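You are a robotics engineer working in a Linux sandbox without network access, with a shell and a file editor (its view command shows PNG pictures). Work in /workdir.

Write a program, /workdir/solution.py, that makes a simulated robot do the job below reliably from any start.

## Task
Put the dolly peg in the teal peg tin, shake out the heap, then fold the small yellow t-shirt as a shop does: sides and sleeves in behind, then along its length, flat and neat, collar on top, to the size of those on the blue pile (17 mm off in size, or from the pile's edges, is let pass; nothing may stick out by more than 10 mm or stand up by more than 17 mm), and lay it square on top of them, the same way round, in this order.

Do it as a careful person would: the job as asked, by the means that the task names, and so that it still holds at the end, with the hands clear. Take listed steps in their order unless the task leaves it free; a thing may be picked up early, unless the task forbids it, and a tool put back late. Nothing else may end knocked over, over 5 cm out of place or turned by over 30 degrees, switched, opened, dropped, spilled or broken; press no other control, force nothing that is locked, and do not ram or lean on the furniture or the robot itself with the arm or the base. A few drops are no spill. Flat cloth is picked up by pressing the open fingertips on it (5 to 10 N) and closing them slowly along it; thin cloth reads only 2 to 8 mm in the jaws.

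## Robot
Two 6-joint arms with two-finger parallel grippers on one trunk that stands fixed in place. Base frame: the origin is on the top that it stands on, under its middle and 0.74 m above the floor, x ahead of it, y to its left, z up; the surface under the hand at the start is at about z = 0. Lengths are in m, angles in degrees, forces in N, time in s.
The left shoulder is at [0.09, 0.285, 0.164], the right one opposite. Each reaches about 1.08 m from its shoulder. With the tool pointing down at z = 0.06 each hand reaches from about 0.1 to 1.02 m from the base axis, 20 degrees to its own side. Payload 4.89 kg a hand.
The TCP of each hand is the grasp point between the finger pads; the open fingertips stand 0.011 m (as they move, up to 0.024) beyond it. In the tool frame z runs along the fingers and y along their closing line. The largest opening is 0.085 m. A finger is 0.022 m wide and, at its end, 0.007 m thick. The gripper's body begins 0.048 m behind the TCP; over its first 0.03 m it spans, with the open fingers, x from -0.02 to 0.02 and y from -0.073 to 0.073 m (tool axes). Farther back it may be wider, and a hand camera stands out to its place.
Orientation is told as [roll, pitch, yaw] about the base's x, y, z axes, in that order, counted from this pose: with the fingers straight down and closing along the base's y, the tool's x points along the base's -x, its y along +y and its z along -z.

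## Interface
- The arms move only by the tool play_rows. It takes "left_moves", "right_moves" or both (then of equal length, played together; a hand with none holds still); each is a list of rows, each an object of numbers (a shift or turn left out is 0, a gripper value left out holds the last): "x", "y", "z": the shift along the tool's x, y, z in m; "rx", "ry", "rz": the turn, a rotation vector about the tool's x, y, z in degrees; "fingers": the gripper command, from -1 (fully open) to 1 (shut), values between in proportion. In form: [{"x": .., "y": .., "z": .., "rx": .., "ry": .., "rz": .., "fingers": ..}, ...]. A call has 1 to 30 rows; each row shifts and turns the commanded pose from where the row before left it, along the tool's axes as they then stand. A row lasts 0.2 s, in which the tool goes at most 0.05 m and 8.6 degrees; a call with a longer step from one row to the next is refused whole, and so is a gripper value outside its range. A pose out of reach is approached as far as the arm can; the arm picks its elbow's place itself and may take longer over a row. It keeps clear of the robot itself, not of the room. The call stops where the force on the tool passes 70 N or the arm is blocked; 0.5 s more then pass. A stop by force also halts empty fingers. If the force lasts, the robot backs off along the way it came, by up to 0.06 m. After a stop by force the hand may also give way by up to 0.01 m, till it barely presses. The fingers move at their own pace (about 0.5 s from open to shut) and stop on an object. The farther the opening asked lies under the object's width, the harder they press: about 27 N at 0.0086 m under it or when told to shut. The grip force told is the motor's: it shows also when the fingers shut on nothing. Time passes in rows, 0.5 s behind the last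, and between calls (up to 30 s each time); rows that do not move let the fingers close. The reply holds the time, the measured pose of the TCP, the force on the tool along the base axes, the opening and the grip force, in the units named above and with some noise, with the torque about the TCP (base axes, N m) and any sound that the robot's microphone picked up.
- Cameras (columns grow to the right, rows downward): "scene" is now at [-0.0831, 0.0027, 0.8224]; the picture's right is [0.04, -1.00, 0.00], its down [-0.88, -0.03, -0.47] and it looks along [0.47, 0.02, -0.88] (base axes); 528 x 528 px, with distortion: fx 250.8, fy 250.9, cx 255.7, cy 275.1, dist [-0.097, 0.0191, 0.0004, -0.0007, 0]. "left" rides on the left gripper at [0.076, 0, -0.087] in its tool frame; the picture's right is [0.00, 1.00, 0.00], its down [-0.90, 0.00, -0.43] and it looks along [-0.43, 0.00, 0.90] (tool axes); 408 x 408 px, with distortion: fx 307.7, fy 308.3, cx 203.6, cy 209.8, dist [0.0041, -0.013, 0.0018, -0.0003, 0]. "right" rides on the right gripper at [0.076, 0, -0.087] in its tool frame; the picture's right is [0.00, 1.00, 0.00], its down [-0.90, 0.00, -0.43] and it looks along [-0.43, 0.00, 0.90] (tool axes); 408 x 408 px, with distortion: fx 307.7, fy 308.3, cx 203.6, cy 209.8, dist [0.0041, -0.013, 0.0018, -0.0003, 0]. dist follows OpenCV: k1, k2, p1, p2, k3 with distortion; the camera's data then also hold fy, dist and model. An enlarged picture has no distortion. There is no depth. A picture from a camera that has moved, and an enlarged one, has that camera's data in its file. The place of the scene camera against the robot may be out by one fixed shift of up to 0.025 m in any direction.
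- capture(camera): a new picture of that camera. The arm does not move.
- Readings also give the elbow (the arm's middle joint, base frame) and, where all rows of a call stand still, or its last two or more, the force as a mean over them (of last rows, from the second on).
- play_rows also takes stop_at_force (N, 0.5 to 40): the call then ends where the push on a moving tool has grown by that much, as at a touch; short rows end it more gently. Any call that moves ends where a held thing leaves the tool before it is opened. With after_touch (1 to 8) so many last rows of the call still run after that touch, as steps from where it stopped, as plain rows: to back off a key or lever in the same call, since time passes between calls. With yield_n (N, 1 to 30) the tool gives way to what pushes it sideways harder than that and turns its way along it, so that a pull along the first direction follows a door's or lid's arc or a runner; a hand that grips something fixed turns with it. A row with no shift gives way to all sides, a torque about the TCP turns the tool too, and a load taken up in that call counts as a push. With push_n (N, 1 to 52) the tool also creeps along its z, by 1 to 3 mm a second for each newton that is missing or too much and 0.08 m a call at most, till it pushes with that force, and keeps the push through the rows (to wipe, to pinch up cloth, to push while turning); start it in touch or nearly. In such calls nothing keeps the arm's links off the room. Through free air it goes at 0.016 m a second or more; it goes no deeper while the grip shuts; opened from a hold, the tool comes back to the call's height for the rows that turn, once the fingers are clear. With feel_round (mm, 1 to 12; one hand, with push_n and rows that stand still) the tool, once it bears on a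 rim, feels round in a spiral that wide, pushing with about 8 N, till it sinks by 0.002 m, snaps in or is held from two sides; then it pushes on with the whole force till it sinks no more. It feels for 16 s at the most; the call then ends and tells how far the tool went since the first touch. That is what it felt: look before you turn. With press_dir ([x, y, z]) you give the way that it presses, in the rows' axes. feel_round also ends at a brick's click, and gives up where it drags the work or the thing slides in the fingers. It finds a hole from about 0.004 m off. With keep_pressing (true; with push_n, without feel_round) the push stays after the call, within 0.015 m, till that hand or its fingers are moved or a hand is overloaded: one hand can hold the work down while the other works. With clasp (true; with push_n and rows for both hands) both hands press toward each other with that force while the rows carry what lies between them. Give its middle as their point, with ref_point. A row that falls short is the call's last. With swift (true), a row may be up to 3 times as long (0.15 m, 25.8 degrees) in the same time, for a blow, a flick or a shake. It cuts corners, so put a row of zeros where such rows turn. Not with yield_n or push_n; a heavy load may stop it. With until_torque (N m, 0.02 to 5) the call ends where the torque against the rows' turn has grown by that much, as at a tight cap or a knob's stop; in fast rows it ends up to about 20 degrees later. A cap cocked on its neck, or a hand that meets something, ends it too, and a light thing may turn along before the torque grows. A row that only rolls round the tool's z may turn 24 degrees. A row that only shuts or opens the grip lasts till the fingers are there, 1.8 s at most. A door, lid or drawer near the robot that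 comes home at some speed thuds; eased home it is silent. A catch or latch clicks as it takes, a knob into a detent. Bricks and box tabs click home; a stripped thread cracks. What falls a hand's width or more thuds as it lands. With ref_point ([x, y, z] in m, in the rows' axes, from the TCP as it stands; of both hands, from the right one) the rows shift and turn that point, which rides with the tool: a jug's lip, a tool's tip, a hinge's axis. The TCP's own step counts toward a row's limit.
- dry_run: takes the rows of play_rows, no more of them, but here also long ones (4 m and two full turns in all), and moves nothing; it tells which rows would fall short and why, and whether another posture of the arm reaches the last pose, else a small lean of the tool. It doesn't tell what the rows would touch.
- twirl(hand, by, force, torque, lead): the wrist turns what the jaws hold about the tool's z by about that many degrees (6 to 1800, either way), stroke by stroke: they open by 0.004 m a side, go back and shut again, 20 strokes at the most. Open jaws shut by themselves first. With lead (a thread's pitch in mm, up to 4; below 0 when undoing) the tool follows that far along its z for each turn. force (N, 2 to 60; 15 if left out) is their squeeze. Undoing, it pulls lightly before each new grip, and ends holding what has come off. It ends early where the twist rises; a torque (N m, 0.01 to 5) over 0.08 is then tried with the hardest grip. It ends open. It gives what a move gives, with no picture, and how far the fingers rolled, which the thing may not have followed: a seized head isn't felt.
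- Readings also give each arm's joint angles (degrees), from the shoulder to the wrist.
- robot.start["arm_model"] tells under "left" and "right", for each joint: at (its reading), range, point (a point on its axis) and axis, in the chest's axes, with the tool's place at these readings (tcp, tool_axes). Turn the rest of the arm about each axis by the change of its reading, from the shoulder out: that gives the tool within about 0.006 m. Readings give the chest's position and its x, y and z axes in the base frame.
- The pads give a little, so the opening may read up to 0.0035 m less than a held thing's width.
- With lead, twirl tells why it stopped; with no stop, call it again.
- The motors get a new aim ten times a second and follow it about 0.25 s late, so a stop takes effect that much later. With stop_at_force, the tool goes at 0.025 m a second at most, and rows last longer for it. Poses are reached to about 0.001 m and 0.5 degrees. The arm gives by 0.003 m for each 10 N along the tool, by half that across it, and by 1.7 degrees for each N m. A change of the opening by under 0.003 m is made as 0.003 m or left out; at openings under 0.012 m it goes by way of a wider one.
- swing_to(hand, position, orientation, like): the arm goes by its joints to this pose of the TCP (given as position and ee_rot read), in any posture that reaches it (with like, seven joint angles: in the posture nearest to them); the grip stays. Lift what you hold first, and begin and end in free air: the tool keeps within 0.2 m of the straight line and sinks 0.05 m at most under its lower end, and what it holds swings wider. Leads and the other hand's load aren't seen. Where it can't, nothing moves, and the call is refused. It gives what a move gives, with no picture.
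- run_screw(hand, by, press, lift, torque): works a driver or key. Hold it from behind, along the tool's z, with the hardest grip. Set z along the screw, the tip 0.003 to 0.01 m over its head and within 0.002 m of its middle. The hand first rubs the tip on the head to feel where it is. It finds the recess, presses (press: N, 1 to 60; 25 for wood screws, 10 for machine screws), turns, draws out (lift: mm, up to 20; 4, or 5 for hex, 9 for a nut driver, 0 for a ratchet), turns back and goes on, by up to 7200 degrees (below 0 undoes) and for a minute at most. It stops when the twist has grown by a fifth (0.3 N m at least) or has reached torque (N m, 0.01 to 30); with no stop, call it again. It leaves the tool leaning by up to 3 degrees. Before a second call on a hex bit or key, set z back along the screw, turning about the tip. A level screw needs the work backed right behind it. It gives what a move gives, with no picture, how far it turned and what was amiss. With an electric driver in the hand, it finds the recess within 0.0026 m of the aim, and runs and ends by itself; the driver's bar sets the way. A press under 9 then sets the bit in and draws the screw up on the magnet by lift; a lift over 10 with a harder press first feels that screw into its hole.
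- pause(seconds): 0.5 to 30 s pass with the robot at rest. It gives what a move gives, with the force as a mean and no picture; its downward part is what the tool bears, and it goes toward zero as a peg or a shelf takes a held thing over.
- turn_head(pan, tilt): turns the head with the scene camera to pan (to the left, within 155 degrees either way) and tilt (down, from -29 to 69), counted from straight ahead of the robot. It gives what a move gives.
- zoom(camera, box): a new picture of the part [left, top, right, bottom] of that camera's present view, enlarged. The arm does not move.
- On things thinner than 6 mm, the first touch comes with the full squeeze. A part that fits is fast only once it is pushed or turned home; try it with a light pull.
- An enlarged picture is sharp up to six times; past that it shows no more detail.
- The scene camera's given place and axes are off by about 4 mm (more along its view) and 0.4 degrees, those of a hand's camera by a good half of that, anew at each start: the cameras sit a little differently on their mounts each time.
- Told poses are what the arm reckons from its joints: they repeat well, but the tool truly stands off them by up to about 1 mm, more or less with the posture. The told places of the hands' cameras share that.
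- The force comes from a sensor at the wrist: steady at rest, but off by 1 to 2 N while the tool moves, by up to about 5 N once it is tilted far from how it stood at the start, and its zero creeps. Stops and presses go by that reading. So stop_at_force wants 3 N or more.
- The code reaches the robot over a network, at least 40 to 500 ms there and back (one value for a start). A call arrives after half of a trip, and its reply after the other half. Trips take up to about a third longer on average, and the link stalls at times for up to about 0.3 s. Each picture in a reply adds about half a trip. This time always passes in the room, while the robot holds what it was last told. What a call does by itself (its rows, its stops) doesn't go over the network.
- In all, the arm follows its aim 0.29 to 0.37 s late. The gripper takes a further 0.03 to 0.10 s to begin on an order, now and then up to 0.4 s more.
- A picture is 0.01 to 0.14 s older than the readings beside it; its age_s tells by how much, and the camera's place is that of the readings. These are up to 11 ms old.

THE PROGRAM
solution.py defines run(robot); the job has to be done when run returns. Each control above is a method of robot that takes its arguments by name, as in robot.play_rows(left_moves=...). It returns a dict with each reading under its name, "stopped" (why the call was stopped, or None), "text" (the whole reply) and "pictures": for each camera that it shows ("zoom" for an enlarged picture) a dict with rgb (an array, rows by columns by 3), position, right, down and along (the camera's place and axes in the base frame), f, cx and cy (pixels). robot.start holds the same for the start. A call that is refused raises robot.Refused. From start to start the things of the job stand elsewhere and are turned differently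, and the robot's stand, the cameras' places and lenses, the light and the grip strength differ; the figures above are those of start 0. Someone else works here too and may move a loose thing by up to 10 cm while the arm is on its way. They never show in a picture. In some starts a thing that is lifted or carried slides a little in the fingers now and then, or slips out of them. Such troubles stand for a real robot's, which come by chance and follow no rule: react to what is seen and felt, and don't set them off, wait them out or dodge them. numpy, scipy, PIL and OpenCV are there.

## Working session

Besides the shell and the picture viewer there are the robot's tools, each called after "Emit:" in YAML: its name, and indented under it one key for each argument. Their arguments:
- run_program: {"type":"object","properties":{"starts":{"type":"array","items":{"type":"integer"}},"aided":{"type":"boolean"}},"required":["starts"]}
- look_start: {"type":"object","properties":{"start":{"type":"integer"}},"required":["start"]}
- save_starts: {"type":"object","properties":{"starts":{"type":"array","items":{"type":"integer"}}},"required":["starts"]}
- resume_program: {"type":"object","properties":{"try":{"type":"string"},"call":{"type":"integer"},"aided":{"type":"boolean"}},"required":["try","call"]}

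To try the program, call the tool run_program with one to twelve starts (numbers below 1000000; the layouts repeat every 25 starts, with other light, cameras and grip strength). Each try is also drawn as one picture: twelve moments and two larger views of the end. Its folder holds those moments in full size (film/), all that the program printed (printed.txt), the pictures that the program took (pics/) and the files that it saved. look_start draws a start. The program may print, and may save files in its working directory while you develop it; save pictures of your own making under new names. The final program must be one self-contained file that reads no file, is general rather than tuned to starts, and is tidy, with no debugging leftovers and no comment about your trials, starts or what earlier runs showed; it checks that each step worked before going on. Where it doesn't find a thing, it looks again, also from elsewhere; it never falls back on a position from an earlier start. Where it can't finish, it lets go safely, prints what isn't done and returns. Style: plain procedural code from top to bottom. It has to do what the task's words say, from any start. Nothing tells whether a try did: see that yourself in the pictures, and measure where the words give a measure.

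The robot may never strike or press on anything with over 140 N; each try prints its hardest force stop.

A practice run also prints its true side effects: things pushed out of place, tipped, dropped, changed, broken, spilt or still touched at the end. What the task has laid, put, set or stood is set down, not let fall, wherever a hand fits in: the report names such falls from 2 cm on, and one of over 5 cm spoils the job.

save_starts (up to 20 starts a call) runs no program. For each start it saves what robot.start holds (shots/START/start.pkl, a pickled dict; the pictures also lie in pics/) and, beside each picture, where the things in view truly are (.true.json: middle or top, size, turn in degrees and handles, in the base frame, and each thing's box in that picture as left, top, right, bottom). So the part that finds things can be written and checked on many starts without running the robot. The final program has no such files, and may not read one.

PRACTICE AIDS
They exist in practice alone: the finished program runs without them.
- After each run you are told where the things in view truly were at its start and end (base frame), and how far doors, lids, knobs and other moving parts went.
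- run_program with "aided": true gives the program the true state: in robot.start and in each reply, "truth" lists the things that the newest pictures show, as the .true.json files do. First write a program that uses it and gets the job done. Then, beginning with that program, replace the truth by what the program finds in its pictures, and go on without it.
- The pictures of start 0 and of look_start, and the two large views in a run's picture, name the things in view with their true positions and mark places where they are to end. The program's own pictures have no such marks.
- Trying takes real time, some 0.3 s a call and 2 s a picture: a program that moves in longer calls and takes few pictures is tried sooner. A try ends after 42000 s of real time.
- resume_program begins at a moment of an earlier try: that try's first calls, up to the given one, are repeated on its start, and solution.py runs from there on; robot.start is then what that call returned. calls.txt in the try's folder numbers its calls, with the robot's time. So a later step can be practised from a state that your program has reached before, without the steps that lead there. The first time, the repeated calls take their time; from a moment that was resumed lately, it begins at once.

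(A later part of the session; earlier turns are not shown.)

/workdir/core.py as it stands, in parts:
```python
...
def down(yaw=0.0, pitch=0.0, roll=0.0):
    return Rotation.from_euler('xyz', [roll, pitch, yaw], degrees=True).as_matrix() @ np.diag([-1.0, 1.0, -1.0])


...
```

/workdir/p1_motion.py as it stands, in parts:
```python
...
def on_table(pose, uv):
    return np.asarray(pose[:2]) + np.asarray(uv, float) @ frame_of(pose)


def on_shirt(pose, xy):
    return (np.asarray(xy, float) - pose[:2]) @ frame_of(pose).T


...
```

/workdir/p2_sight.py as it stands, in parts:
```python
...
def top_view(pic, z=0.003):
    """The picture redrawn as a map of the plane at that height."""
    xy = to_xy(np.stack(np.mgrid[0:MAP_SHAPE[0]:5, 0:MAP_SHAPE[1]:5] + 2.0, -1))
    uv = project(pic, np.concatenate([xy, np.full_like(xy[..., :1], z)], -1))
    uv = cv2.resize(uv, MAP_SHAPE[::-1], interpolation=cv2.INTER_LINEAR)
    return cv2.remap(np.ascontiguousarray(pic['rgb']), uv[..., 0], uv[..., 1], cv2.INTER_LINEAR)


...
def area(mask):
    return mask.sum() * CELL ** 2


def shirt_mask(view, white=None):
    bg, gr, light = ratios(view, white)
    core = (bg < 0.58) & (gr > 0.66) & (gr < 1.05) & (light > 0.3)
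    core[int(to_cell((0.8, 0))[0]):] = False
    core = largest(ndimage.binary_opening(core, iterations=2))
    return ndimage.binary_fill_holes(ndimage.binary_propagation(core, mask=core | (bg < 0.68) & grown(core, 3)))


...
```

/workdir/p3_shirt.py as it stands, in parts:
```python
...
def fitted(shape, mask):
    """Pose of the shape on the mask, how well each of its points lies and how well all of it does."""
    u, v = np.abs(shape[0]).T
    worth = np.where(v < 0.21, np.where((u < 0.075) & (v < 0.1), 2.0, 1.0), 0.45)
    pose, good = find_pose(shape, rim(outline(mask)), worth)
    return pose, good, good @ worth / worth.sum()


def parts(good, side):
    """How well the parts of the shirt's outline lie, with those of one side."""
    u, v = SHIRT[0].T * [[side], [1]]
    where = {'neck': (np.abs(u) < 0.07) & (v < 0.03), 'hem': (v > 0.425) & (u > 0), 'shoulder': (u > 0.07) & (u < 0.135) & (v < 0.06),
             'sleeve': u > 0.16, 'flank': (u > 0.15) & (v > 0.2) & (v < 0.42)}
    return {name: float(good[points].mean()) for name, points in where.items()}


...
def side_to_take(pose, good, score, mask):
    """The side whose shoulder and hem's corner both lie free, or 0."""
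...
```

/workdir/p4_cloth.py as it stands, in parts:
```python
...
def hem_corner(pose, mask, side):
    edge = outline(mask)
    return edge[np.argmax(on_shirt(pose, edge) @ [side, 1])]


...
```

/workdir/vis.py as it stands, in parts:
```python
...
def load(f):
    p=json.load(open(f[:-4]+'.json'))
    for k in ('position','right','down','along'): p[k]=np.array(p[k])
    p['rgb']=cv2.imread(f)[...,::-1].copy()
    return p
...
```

View /workdir/tmp/a.png

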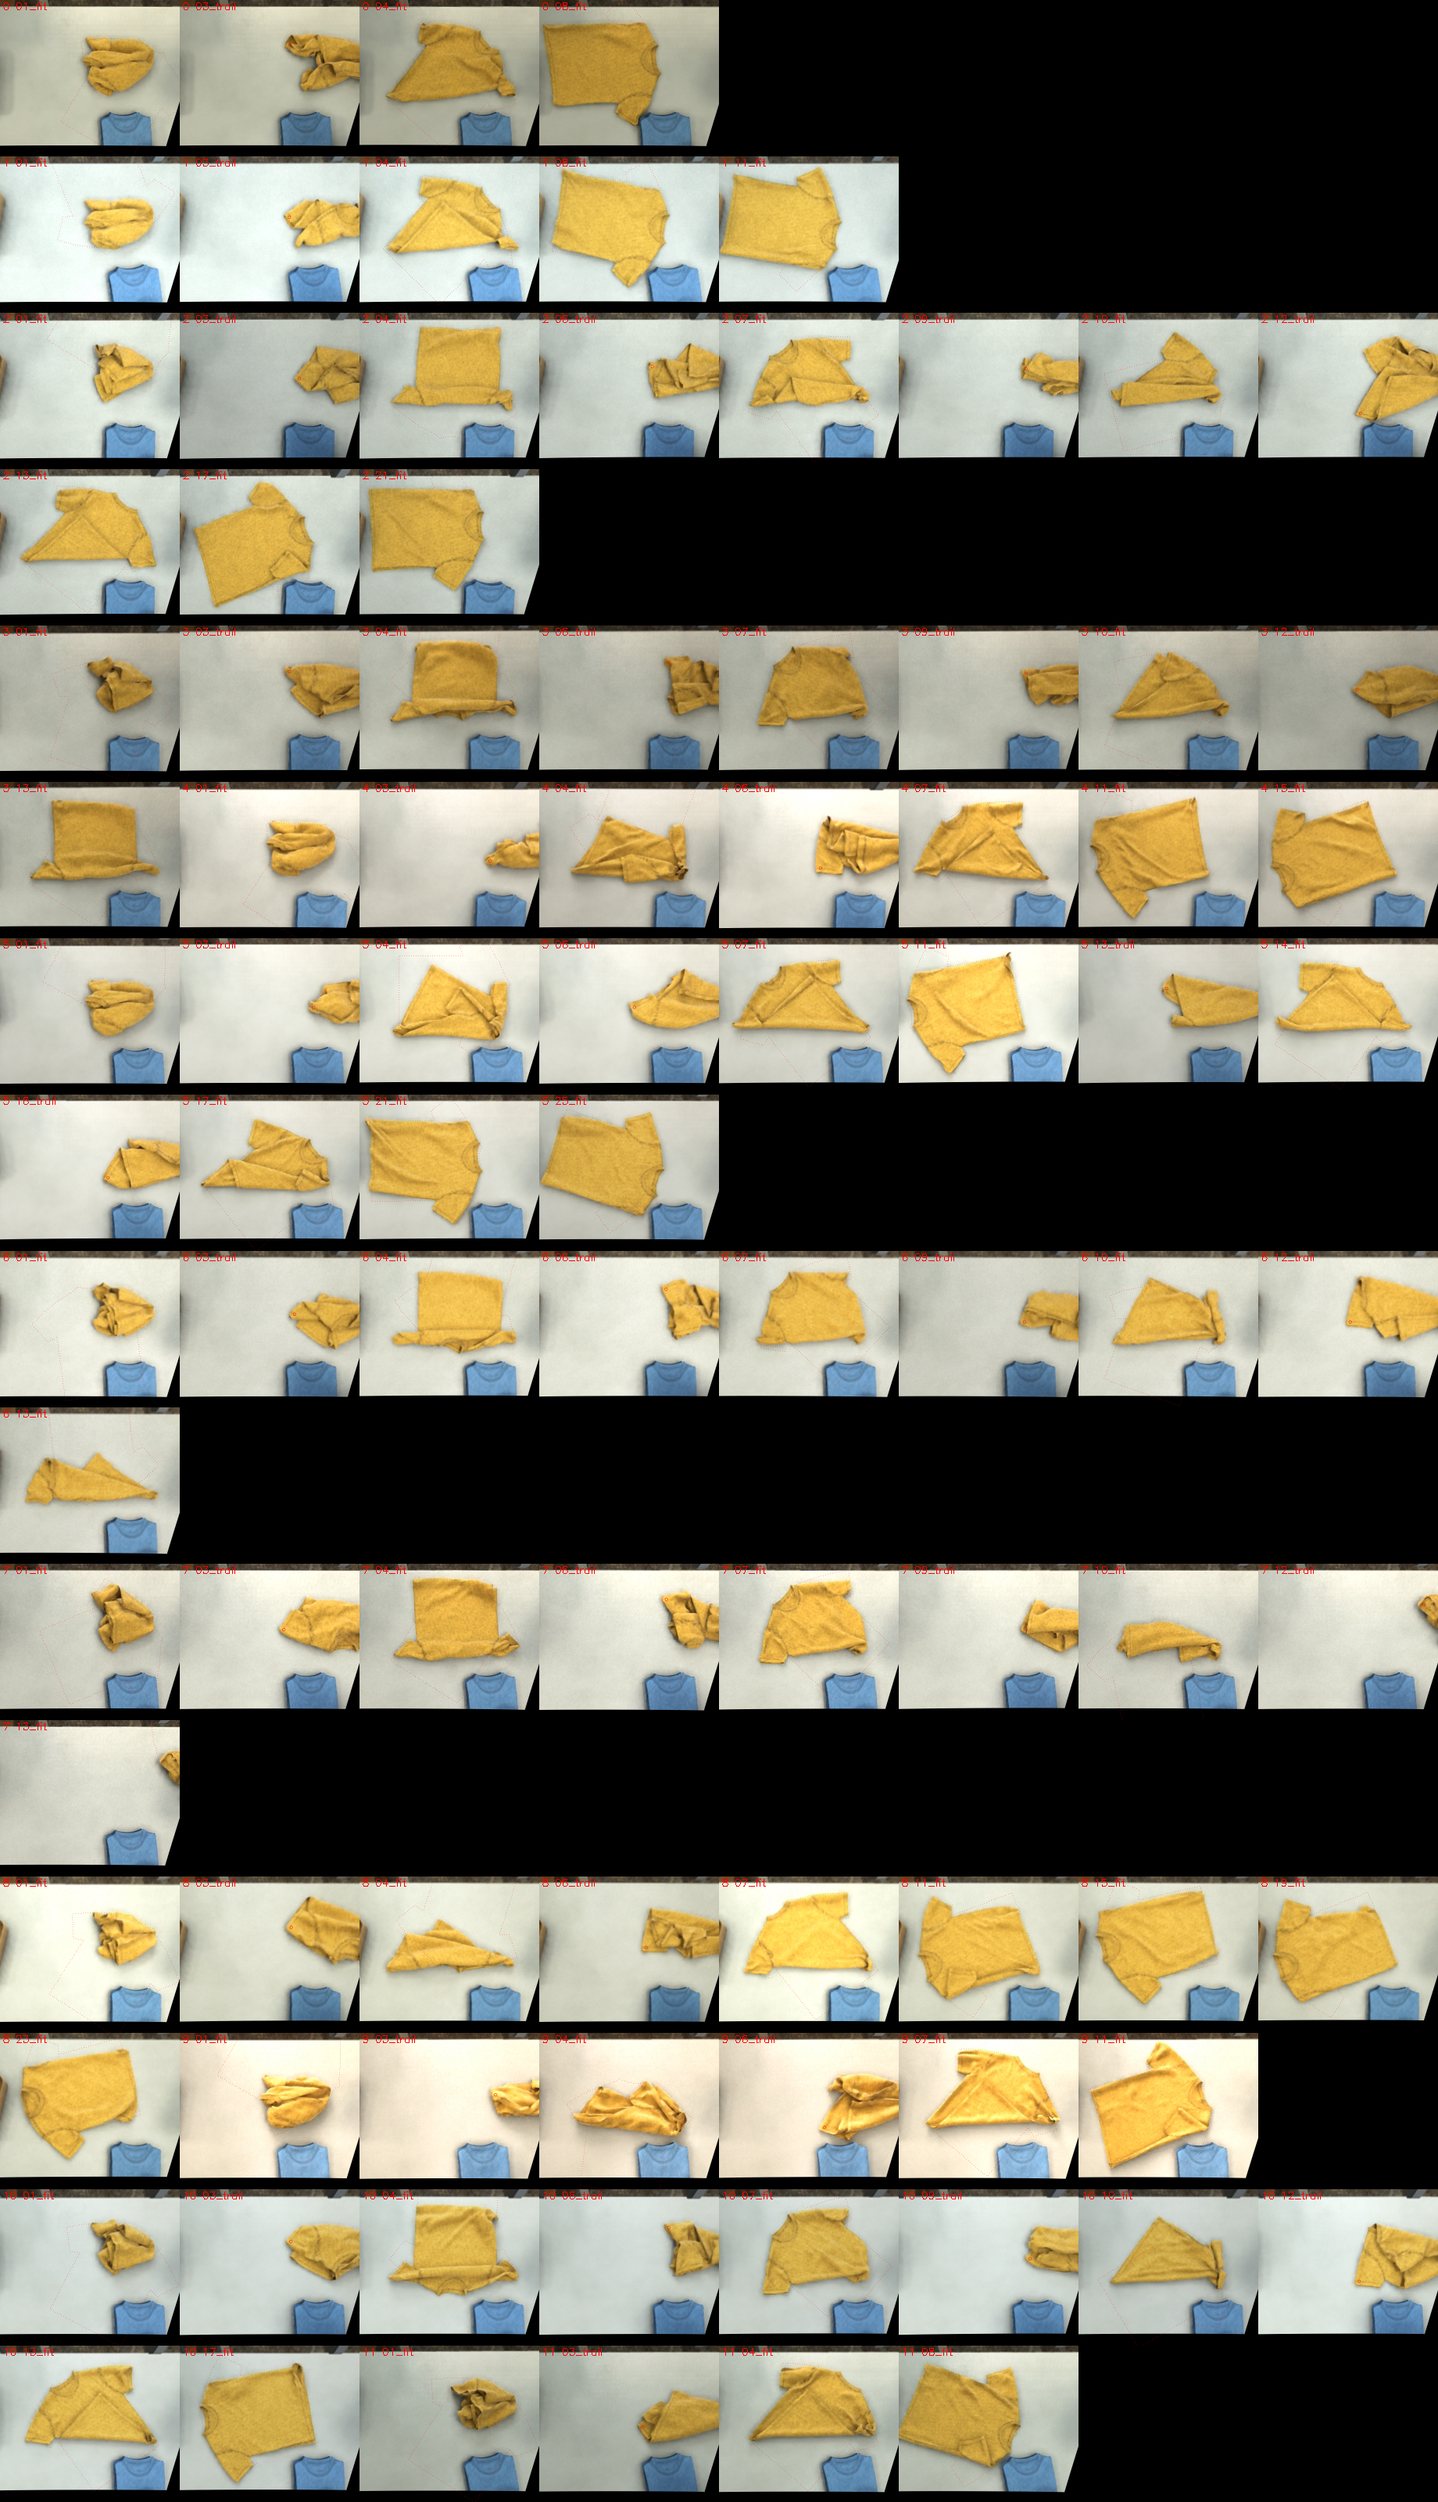

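```bash
cd /workdir && python3 - <<'E'
import cv2,numpy as np,glob
rows=[]
for k in (0,5,2):
    d=f'runs/021_start{k}/'
    fs=[sorted(glob.glob(d+p))[-1] for p in ('z*packet.png','s*touch.png','s*down.png','z*end.png')]
    rows.append(np.hstack([cv2.resize(cv2.imread(f),(490,490),interpolation=cv2.INTER_CUBIC) for f in fs]))
cv2.imwrite('tmp/a.png',np.vstack(rows))
E
sed -n '/== hem/,/== pile/p' runs/021_start1/log.txt | cut -c1-330; grep -A3 -B3 "FAILED" runs/021_start{4,9,11}/log.txt | cut -c1-330; tail -22 runs/021_start0/calls.txt | cut -c1-200
```

```text
== hem
spots [[-0.074, 0.429], [0.077, 0.438]] goals [[-0.074, 0.028], [0.077, 0.028]]
   dry: every row is in reach
  t=189.5 l [0.4999, 0.2424, 0.0334] [-7, -10, -26] w=0.0405 F=[0.4, -1.0, 0.3] r [0.6332, 0.1659, 0.034] [7, -10, 153] w=0.0405 F=[0.6, 1.6, 0.4] 
  t=191.6 l [0.4973, 0.2393, 0.0309] [-7, -10, -26] w=0.0177 F=[-0.8, -0.9, 0.1] r [0.6335, 0.1609, 0.028] [7, -10, 153] w=0.0167 F=[-0.1, 0.5, 1.2] stopped in row 7 (left hand): the force on the tool passed its limit at 70 N (the readings are from after the stop); the commanded pose is now the measured one stops so far: 1, the 
  t=194.2 l [0.416, 0.0793, 0.1676] [0, -10, -27] w=0.0203 F=[-0.1, -0.7, -0.7] r [0.5561, 0.0038, 0.1624] [0, -10, 154] w=0.0196 F=[0.9, 1.9, 0.3]  stops so far: 1, the hardest at 70 N
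  t=197.3 l [0.3402, -0.0749, 0.0401] [25, -10, -29] w=0.0203 F=[0.5, -0.9, -0.2] r [0.4817, -0.144, 0.0398] [-25, -10, 156] w=0.0196 F=[1.7, 0.7, -0.4]  stops so far: 1, the hardest at 70 N
  t=200.6 l [0.3287, -0.098, 0.0934] [0, -10, -26] w=0.0304 F=[-0.1, -0.7, -1.1] r [0.4706, -0.1696, 0.0934] [0, -10, 153] w=0.0296 F=[0.5, 1.9, -0.1]  stops so far: 1, the hardest at 70 N
  t=205.7 l [0.4608, -0.0644, 0.3402] [0, 10, 0] w=0.0851 F=[-0.4, -0.3, -0.5] r [0.4197, -0.4802, 0.2729] [0, 0, 0] w=0.0851 F=[0.2, 1.4, -0.3]  stops so far: 1, the hardest at 70 N
   TRUTH {'centre': [0.476, 0.021, 0.007], 'corners': [[0.316, -0.115, 0.004], [0.467, -0.192, 0.006], [0.654, 0.176, 0.002], [0.479, 0.263, 0.002]], 'top_z': 0.025, 'own_corners': [[0.538, 0.25, 0.015], [0.616, 0.195, 0.016], [0.39, -0.061, 0.022], [0.471, -0.085, 0.015]], 'lies_open': 0.55, 'neck': [0.385, -0.154, 0.002]}
SEEN packet score 0.83 off [ 0.005 -0.002] -1.6
KEEP 28 packet
PROFILE packet [0.38, -0.166, 241.941] lo [-93. -92. -93. -92. -91. -91. -92. -90.  nan  nan] hi [95. 92. 91. 91. 93. 94. 60. -2. nan nan] v -2.0 350.0
  t=209.2 l [0.2911, -0.2096, 0.3964] [0, 15, 0] w=0.0851 F=[0.2, -0.3, -0.2] r [0.4197, -0.48, 0.2728] [0, 0, 0] w=0.0851 F=[0.4, 1.9, 0.4]  stops so far: 1, the hardest at 70 N
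   TRUTH {'centre': [0.476, 0.021, 0.007], 'corners': [[0.316, -0.115, 0.004], [0.467, -0.192, 0.006], [0.654, 0.176, 0.002], [0.479, 0.263, 0.002]], 'top_z': 0.025, 'own_corners': [[0.538, 0.25, 0.015], [0.616, 0.195, 0.016], [0.39, -0.061, 0.022], [0.471, -0.085, 0.015]], 'lies_open': 0.55, 'neck': [0.385, -0.154, 0.002]}
== pile [ 0.33764653 -0.20904596  7.        ]
runs/021_start4/log.txt-   dry: right hand would fall short: row 10, 11, 12 (row 10: the arm would meet the robot's body; short by 0.021 m and 0.0 degrees; another posture of the arm reaches the last pose)
runs/021_start4/log.txt-   dry: right hand would fall short: row 11, 12 (row 11: the arm would meet the robot's body; short by 0.209 m and 31.0 degrees; another posture of the arm reaches the last pose)
runs/021_start4/log.txt-   dry: right hand would fall short: row 11, 12 (row 11: the arm would meet the robot's body; short by 0.154 m and 28.0 degrees; another posture of the arm reaches the last pose)
runs/021_start4/log.txt:FAILED the hands cannot reach all the way to the pile
runs/021_start4/log.txt-1798431315.6344624
--
runs/021_start9/log.txt-   dry: right hand would fall short: row 4, 5, 6 (row 4: joint 3 at its end (1 is at the shoulder); short by 0.042 m and 9.0 degrees; another posture of the arm reaches the last pose)
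runs/021_start9/log.txt-   dry: right hand would fall short: row 4, 5, 6 (row 4: joint 3 at its end (1 is at the shoulder); short by 0.055 m and 11.0 degrees; another posture of the arm reaches the last pose)
runs/021_start9/log.txt-   dry: right hand would fall short: row 4, 5, 6 (row 4: joint 3 at its end (1 is at the shoulder); short by 0.064 m and 13.0 degrees; another posture of the arm reaches the last pose)
runs/021_start9/log.txt:FAILED the hands cannot reach all the way through the fold
runs/021_start9/log.txt-1798430840.8617027
--
runs/021_start11/log.txt-spots [[-0.049, 0.424], [0.079, 0.431]] goals [[-0.064, 0.028], [0.065, 0.028]]
runs/021_start11/log.txt-   dry: every row is in reach
runs/021_start11/log.txt-  t=150.4 l [0.5142, 0.2936, 0.1025] [-15, -10, -34] w=0.0324 F=[-0.7, -0.5, 0.8] r [0.6154, 0.1992, 0.1017] [15, -9, 141] w=0.0321 F=[0.0, 0.8, 0.3]  right hand out of reach, approached as far as the arm can: row 19 (row 19: joint 3 at its end (1 is at the shoulder); short by 0.01 m and 2.0 degrees)
runs/021_start11/log.txt:FAILED a pose was out of reach
runs/021_start11/log.txt-1798429726.1519713
66 160.1 s zoom
67 162.7 s play_rows
68 167.6 s play_rows
69 167.6 s capture
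70 167.7 s zoom
71 169.9 s play_rows
72 170.0 s capture
73 170.1 s zoom
74 170.2 s dry_run
75 170.3 s dry_run
76 175.2 s play_rows
77 182.5 s play_rows
78 186.6 s play_rows
79 186.7 s zoom
80 190.1 s play_rows
81 190.2 s zoom
82 192.7 s play_rows
83 192.8 s zoom
84 195.6 s play_rows
85 199.1 s play_rows
86 199.2 s capture
87 199.3 s zoom
```

View /workdir/tmp/a.png

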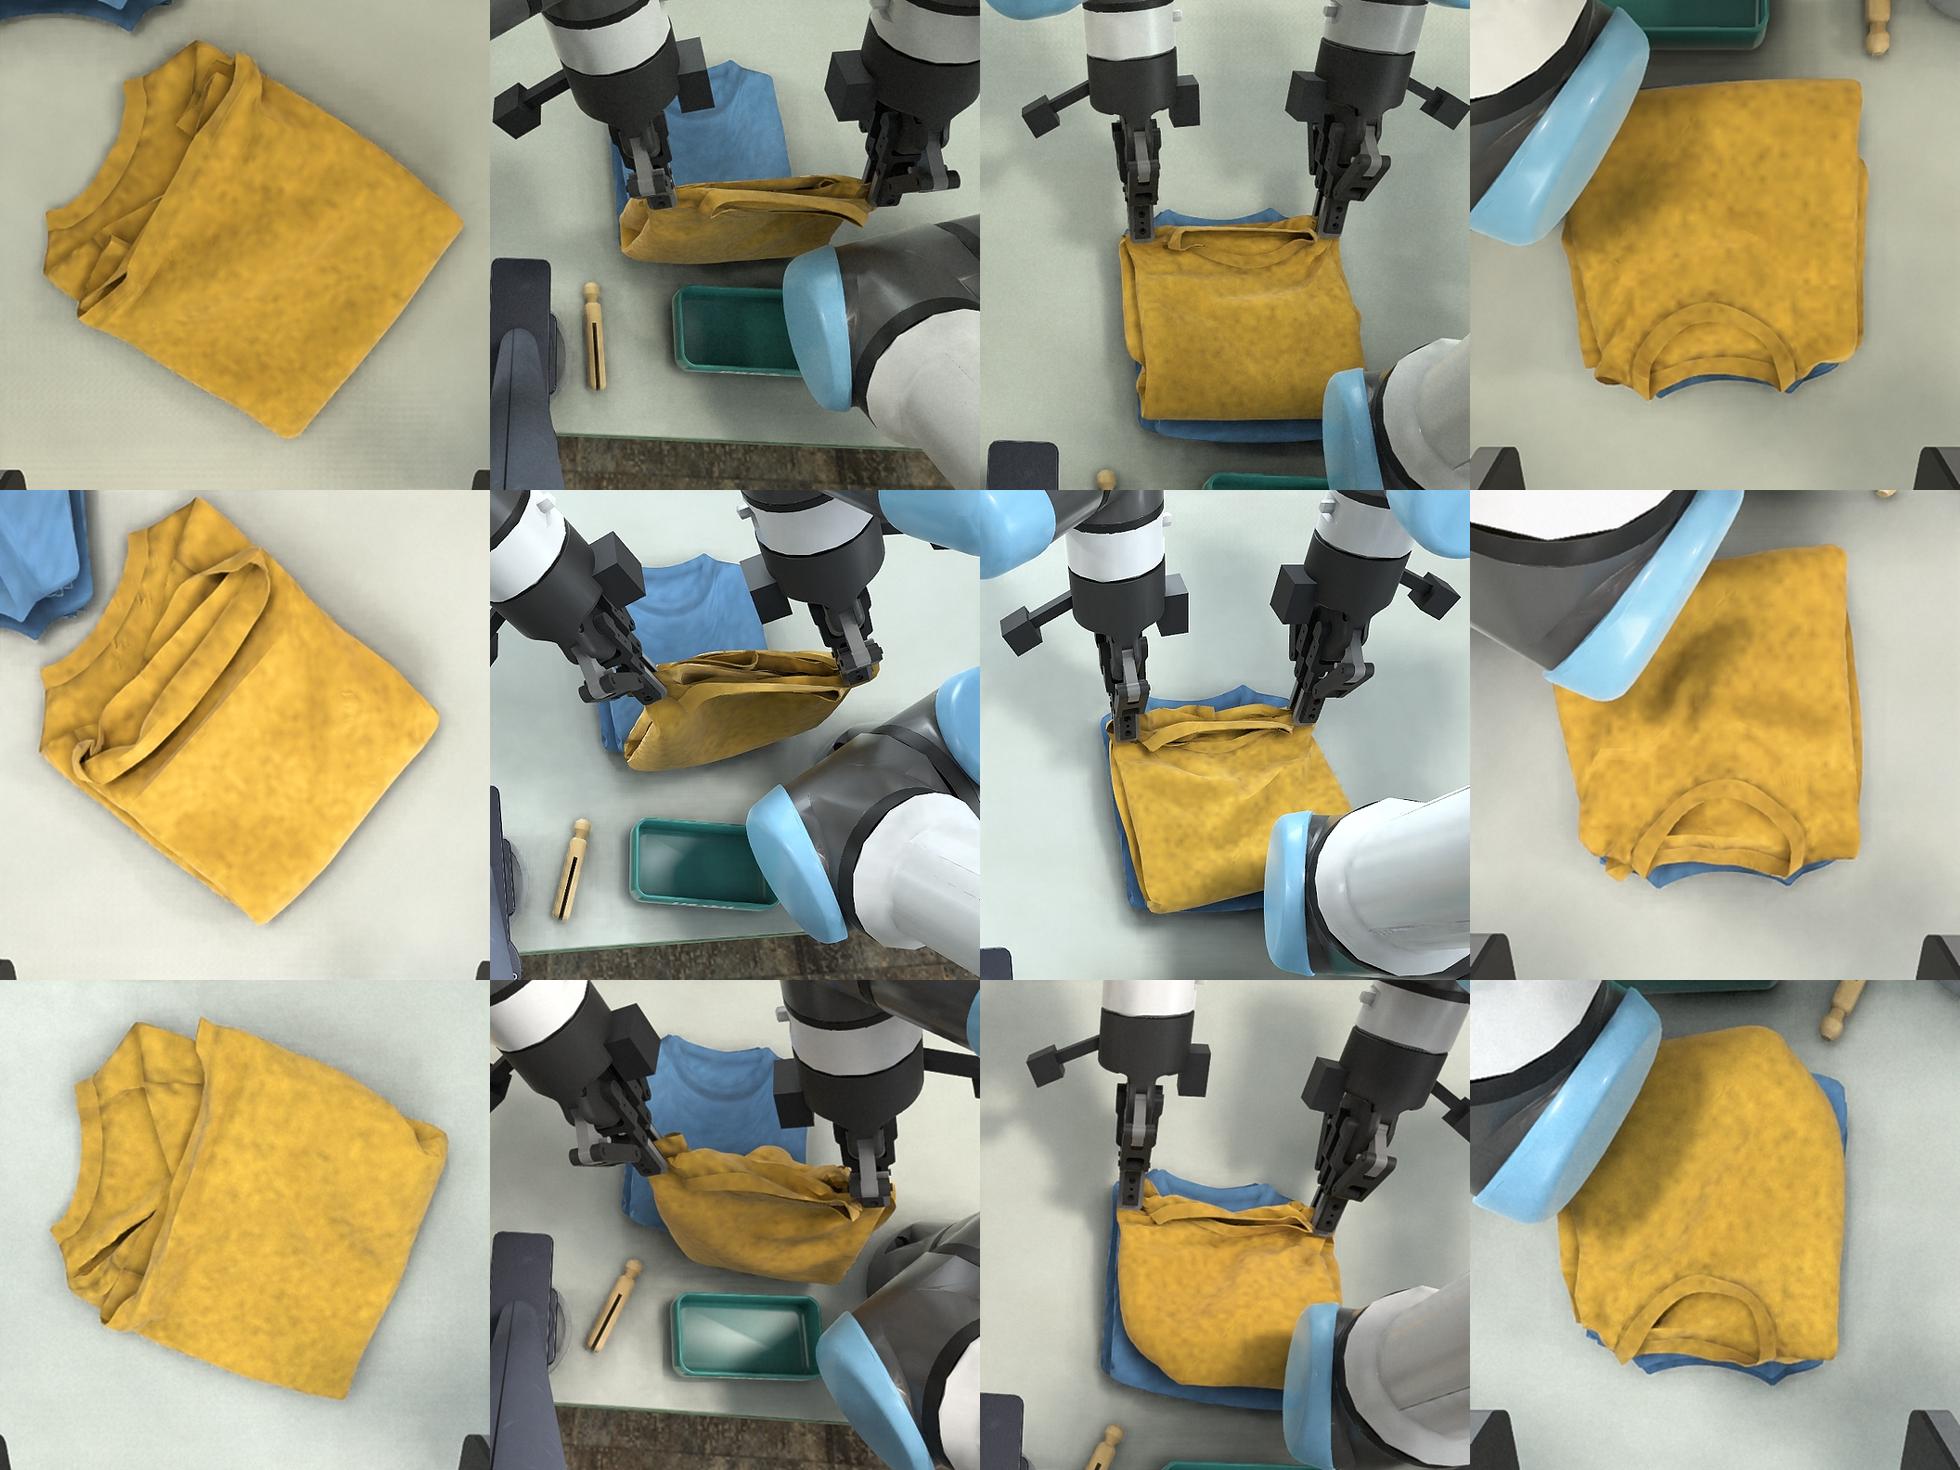

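```bash
cd /workdir && python3 vm.py 021 'z.*(strip)' 1.2 0 1 2 4 5 9 11 && cp tmp/a.png tmp/b.png && python3 vm.py 021 's.*(top|down)' 0.8 1 11 4
```

```text
(960, 1920, 3)
(1280, 1920, 3)
```

View /workdir/tmp/b.png

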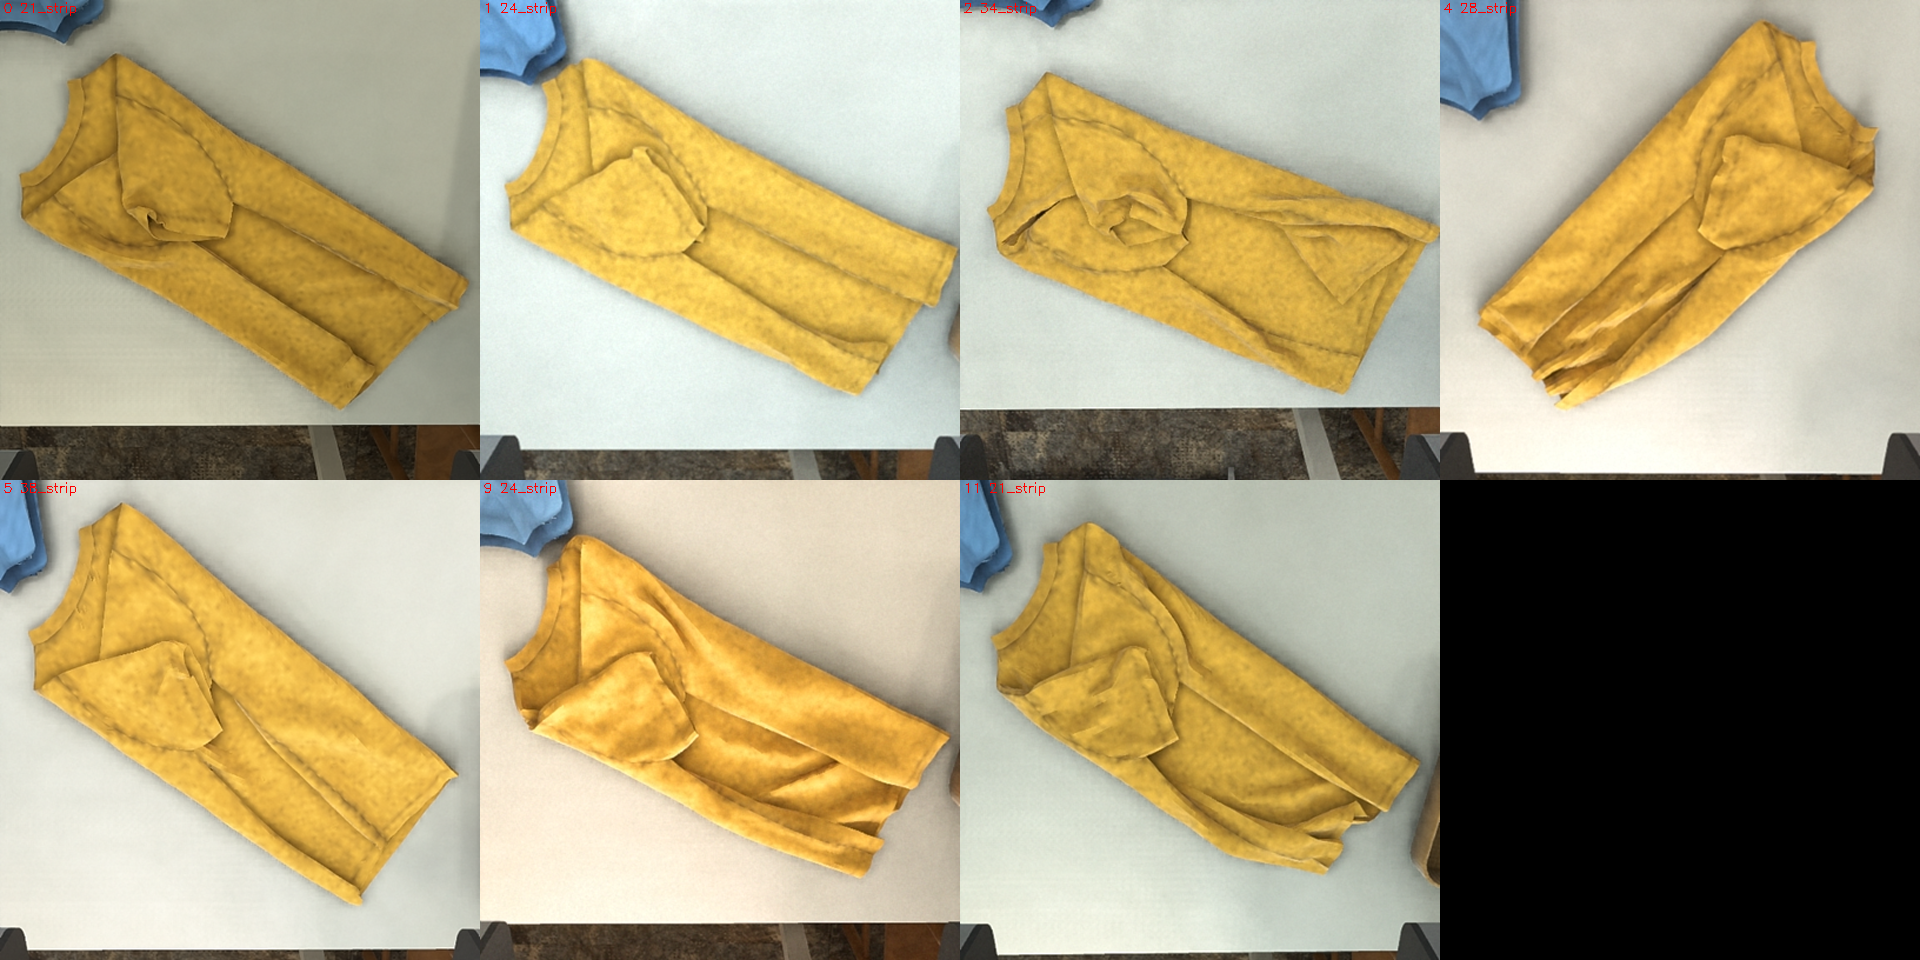

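```bash
cd /workdir && cat > tmp/acc.py <<'E'
import sys,os,glob,pickle; sys.path.insert(0,'/workdir'); os.chdir('/workdir')
import numpy as np, solution as S
for f in sorted(glob.glob('runs/021_*/d*_fit.pkl'),key=lambda f:(int(f.split('start')[1].split('/')[0]),f)):
    d=pickle.load(open(f,'rb')); t=[t for t in d['truth'] if 'yellow' in t['name']]
    if not t: continue
    t=t[0]; view=S.top_view(d['pic']); mask=S.shirt_mask(view)
    if S.area(mask)<0.05: continue
    pose,good,score=S.fitted(S.SHIRT,mask)
    ne=np.linalg.norm(S.on_table(pose,(0,0.012))-t['neck'][:2])
    s='%s sc %.2f A %.3f neck %.2f err %3.0f |'%(f[14:-8].ljust(7),score,S.area(mask),S.parts(good,1)['neck'],ne*1000)
    for side in (1,-1):
        p=S.parts(good,side); c=S.hem_corner(pose,mask,side); uv=S.on_shirt(pose,c)*[side,1]
        e=min(np.linalg.norm(c-np.array(o[:2])) for o in t['own_corners'][:2])
        s+=' sh %.2f sl %.2f fl %.2f hem %.2f uv %4.0f %3.0f e %3.0f |'%(p['shoulder'],p['sleeve'],p['flank'],p['hem'],uv[0]*1000,uv[1]*1000,e*1000)
    print(s,S.side_to_take(pose,good,score,mask))
E
python3 tmp/acc.py; python3 - <<'E'
import cv2,numpy as np,glob
fs=sorted(glob.glob('/workdir/runs/021_*/z*pile.png'))+sorted(glob.glob('/workdir/runs/021_start[367]/v07_fit.png'))
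ims=[cv2.imread(f) for f in fs]; ims=[cv2.resize(i if i.shape[0]==408 else i[95:495,280:680],(490,490)) for i in ims]
cv2.imwrite('/workdir/tmp/a.png',np.vstack([np.hstack(ims[:4]),np.hstack(ims[4:8])]))
E
```

```text
0/d05   sc 0.53 A 0.092 neck 0.85 err   6 | sh 0.61 sl 0.18 fl 0.00 hem 0.00 uv  203 109 e 298 | sh 0.83 sl 0.70 fl 0.91 hem 0.12 uv  149 422 e   1 | -1
0/d09   sc 0.68 A 0.131 neck 0.78 err   6 | sh 0.95 sl 0.74 fl 0.92 hem 0.84 uv  146 420 e   3 | sh 0.96 sl 0.00 fl 0.92 hem 0.76 uv  163 440 e   2 | 1
1/d05   sc 0.47 A 0.085 neck 0.85 err   4 | sh 0.48 sl 0.02 fl 0.00 hem 0.00 uv -105 402 e  47 | sh 0.90 sl 0.66 fl 0.81 hem 0.05 uv  142 413 e   8 | -1
1/d09   sc 0.70 A 0.128 neck 0.89 err   3 | sh 0.99 sl 0.86 fl 0.54 hem 0.75 uv  120 431 e   2 | sh 0.92 sl 0.00 fl 0.87 hem 0.92 uv  163 433 e   3 | 1
1/d12   sc 0.73 A 0.131 neck 0.94 err   2 | sh 0.60 sl 0.00 fl 0.82 hem 0.92 uv  149 434 e   5 | sh 0.98 sl 0.96 fl 0.94 hem 0.88 uv  152 437 e   2 | -1
2/d05   sc 0.33 A 0.099 neck 0.00 err 198 | sh 0.00 sl 0.47 fl 0.91 hem 0.89 uv  149 422 e  28 | sh 0.00 sl 0.17 fl 0.76 hem 0.76 uv  152 436 e  15 | 0
2/d08   sc 0.56 A 0.081 neck 0.95 err   5 | sh 0.90 sl 0.58 fl 0.46 hem 0.00 uv  161 354 e  43 | sh 0.99 sl 0.32 fl 0.00 hem 0.00 uv  215 113 e 202 | 0
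2/d11   sc 0.34 A 0.062 neck 0.46 err  42 | sh 0.00 sl 0.00 fl 0.00 hem 0.00 uv  -19 398 e   4 | sh 0.93 sl 0.91 fl 0.02 hem 0.13 uv   83 414 e  12 | 0
2/d14   sc 0.63 A 0.096 neck 0.94 err   3 | sh 0.96 sl 0.72 fl 0.00 hem 0.00 uv  240 129 e 345 | sh 0.93 sl 0.58 fl 0.54 hem 0.02 uv  180 421 e   2 | -1
2/d18   sc 0.69 A 0.131 neck 0.91 err   3 | sh 0.96 sl 0.00 fl 0.85 hem 0.73 uv  162 436 e   8 | sh 0.97 sl 0.65 fl 0.91 hem 0.84 uv  145 423 e  20 | -1
2/d22   sc 0.75 A 0.133 neck 0.96 err   7 | sh 0.96 sl 0.96 fl 0.94 hem 0.94 uv  160 427 e  12 | sh 0.70 sl 0.00 fl 0.92 hem 0.90 uv  154 434 e  13 | 1
3/d05   sc 0.34 A 0.095 neck 0.96 err   1 | sh 0.06 sl 0.00 fl 0.28 hem 0.00 uv  148 274 e  34 | sh 0.75 sl 0.01 fl 0.22 hem 0.00 uv  125 287 e  31 | 0
3/d08   sc 0.48 A 0.091 neck 0.91 err   9 | sh 0.18 sl 0.06 fl 0.24 hem 0.00 uv   85 374 e  84 | sh 0.88 sl 0.82 fl 0.02 hem 0.00 uv  250 126 e 319 | 0
3/d11   sc 0.35 A 0.067 neck 0.70 err 188 | sh 0.96 sl 0.46 fl 0.00 hem 0.00 uv  222 152 e 342 | sh 0.32 sl 0.00 fl 0.35 hem 0.00 uv  168 313 e   3 | 0
3/d14   sc 0.35 A 0.096 neck 0.30 err 203 | sh 0.12 sl 0.20 fl 0.01 hem 0.00 uv  241 135 e 213 | sh 0.96 sl 0.81 fl 0.41 hem 0.00 uv  157 406 e 299 | 0
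4/d05   sc 0.30 A 0.074 neck 0.65 err 217 | sh 0.00 sl 0.00 fl 0.00 hem 0.00 uv  123 211 e   3 | sh 0.95 sl 0.48 fl 0.03 hem 0.00 uv  160 281 e 293 | 0
4/d08   sc 0.55 A 0.096 neck 0.58 err  10 | sh 0.95 sl 0.78 fl 0.89 hem 0.02 uv  164 415 e  15 | sh 0.94 sl 0.45 fl 0.00 hem 0.00 uv  249 112 e 337 | 1
4/d12   sc 0.65 A 0.130 neck 0.62 err   9 | sh 0.84 sl 0.00 fl 0.87 hem 0.92 uv  157 431 e  11 | sh 0.96 sl 0.77 fl 0.92 hem 0.90 uv  142 431 e   1 | -1
4/d16   sc 0.69 A 0.131 neck 0.90 err   2 | sh 0.84 sl 0.90 fl 0.71 hem 0.79 uv  139 435 e   8 | sh 0.74 sl 0.00 fl 0.86 hem 0.90 uv  158 436 e   5 | 1
5/d05   sc 0.27 A 0.080 neck 0.53 err 133 | sh 0.81 sl 0.03 fl 0.96 hem 0.11 uv  139 449 e   4 | sh 0.00 sl 0.00 fl 0.00 hem 0.00 uv  117 302 e   1 | 0
5/d08   sc 0.49 A 0.087 neck 0.79 err   9 | sh 0.93 sl 0.80 fl 0.63 hem 0.00 uv  172 392 e   7 | sh 0.63 sl 0.03 fl 0.00 hem 0.00 uv  220  89 e 335 | 1
5/d12   sc 0.61 A 0.127 neck 0.47 err  13 | sh 0.97 sl 0.00 fl 0.84 hem 0.81 uv  157 421 e  20 | sh 0.85 sl 0.80 fl 0.83 hem 0.87 uv  137 433 e   6 | 0
5/d15   sc 0.54 A 0.087 neck 0.85 err   6 | sh 0.76 sl 0.14 fl 0.00 hem 0.00 uv  228 103 e 340 | sh 0.93 sl 0.92 fl 0.42 hem 0.00 uv  197 354 e   7 | 0
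5/d18   sc 0.52 A 0.077 neck 0.91 err   2 | sh 0.77 sl 0.00 fl 0.00 hem 0.00 uv -170 432 e   6 | sh 0.94 sl 0.95 fl 0.30 hem 0.00 uv  178 433 e   7 | -1
5/d22   sc 0.61 A 0.127 neck 0.67 err  10 | sh 0.93 sl 0.84 fl 0.23 hem 0.61 uv  109 435 e   9 | sh 0.96 sl 0.00 fl 0.90 hem 0.79 uv  161 441 e   5 | 1
5/d26   sc 0.65 A 0.129 neck 0.90 err   3 | sh 0.24 sl 0.00 fl 0.68 hem 0.94 uv  147 430 e  15 | sh 0.95 sl 0.94 fl 0.59 hem 0.68 uv  117 432 e  22 | -1
6/d05   sc 0.38 A 0.096 neck 0.82 err   6 | sh 0.07 sl 0.00 fl 0.02 hem 0.00 uv  186 252 e   7 | sh 0.94 sl 0.49 fl 0.27 hem 0.00 uv  129 309 e  40 | 0
6/d08   sc 0.38 A 0.088 neck 0.88 err  11 | sh 0.05 sl 0.06 fl 0.28 hem 0.00 uv   76 371 e  48 | sh 0.95 sl 0.29 fl 0.01 hem 0.00 uv  -26 385 e  59 | 0
6/d11   sc 0.27 A 0.071 neck 0.69 err 230 | sh 0.37 sl 0.32 fl 0.00 hem 0.00 uv  223 149 e 371 | sh 0.13 sl 0.00 fl 0.25 hem 0.00 uv  166 287 e  15 | 0
6/d14   sc 0.28 A 0.057 neck 0.65 err 212 | sh 0.60 sl 0.51 fl 0.00 hem 0.00 uv  190 190 e 204 | sh 0.12 sl 0.00 fl 0.00 hem 0.00 uv  224  14 e  23 | 0
7/d05   sc 0.39 A 0.103 neck 0.28 err 215 | sh 0.11 sl 0.52 fl 0.01 hem 0.00 uv  199 190 e 273 | sh 0.93 sl 0.85 fl 0.31 hem 0.00 uv  150 403 e 287 | 0
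7/d08   sc 0.55 A 0.092 neck 0.94 err   4 | sh 0.43 sl 0.24 fl 0.39 hem 0.00 uv   85 374 e  58 | sh 0.94 sl 0.88 fl 0.01 hem 0.00 uv  198 176 e 274 | 0
8/d08   sc 0.65 A 0.099 neck 0.85 err   9 | sh 0.89 sl 0.90 fl 0.72 hem 0.02 uv  143 401 e  33 | sh 0.99 sl 0.55 fl 0.00 hem 0.00 uv  233 137 e 320 | 1
8/d12   sc 0.59 A 0.120 neck 0.88 err   3 | sh 0.87 sl 0.77 fl 0.12 hem 0.50 uv   91 420 e   3 | sh 0.96 sl 0.00 fl 0.51 hem 0.91 uv  177 417 e   5 | 1
8/d16   sc 0.60 A 0.127 neck 0.82 err   8 | sh 0.37 sl 0.00 fl 0.34 hem 0.76 uv  128 426 e   8 | sh 0.98 sl 0.98 fl 0.49 hem 0.62 uv  114 435 e  29 | -1
8/d20   sc 0.53 A 0.124 neck 0.59 err  13 | sh 0.97 sl 0.85 fl 0.04 hem 0.47 uv  105 404 e  15 | sh 0.41 sl 0.00 fl 0.91 hem 0.87 uv  143 432 e  22 | 1
8/d24   sc 0.52 A 0.123 neck 0.62 err   7 | sh 0.93 sl 0.00 fl 0.01 hem 0.16 uv   95 445 e  25 | sh 0.91 sl 0.95 fl 0.57 hem 0.55 uv  160 394 e   9 | -1
9/d05   sc 0.28 A 0.056 neck 0.27 err 209 | sh 0.70 sl 0.59 fl 0.00 hem 0.00 uv  197 188 e 365 | sh 0.31 sl 0.21 fl 0.00 hem 0.00 uv  206 172 e  16 | 0
9/d08   sc 0.62 A 0.096 neck 0.97 err   2 | sh 0.95 sl 0.19 fl 0.00 hem 0.00 uv  212 115 e 313 | sh 0.91 sl 0.77 fl 0.94 hem 0.18 uv  157 424 e   8 | -1
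9/d12   sc 0.63 A 0.127 neck 0.80 err   6 | sh 0.78 sl 0.00 fl 0.55 hem 0.79 uv  163 437 e   9 | sh 0.98 sl 0.76 fl 0.85 hem 0.91 uv  139 429 e   9 | -1
10/d05  sc 0.47 A 0.108 neck 0.87 err   5 | sh 0.92 sl 0.00 fl 0.59 hem 0.00 uv  152 330 e  17 | sh 0.91 sl 0.29 fl 0.40 hem 0.00 uv  148 323 e  17 | 0
10/d08  sc 0.54 A 0.094 neck 0.93 err  12 | sh 0.56 sl 0.14 fl 0.47 hem 0.00 uv   83 375 e  68 | sh 0.92 sl 0.85 fl 0.00 hem 0.00 uv  219 154 e 297 | 0
10/d11  sc 0.25 A 0.068 neck 0.22 err  63 | sh 0.29 sl 0.00 fl 0.00 hem 0.00 uv -113 390 e  14 | sh 0.93 sl 0.64 fl 0.17 hem 0.00 uv  120 391 e   7 | 0
10/d14  sc 0.65 A 0.098 neck 0.72 err   7 | sh 0.87 sl 0.96 fl 0.92 hem 0.02 uv  154 409 e  30 | sh 0.97 sl 0.58 fl 0.00 hem 0.00 uv  231 140 e 313 | 1
10/d18  sc 0.56 A 0.128 neck 0.48 err   9 | sh 0.74 sl 0.00 fl 0.85 hem 0.89 uv  161 414 e  14 | sh 0.95 sl 0.53 fl 0.81 hem 0.95 uv  142 429 e  10 | 0
11/d05  sc 0.57 A 0.089 neck 0.95 err   2 | sh 0.91 sl 0.20 fl 0.00 hem 0.00 uv  200 106 e 303 | sh 0.95 sl 0.52 fl 0.96 hem 0.13 uv  152 422 e   1 | -1
11/d09  sc 0.73 A 0.128 neck 0.91 err   3 | sh 0.95 sl 0.00 fl 0.78 hem 0.88 uv  157 439 e   7 | sh 0.99 sl 0.92 fl 0.90 hem 0.87 uv  142 426 e  21 | -1
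```

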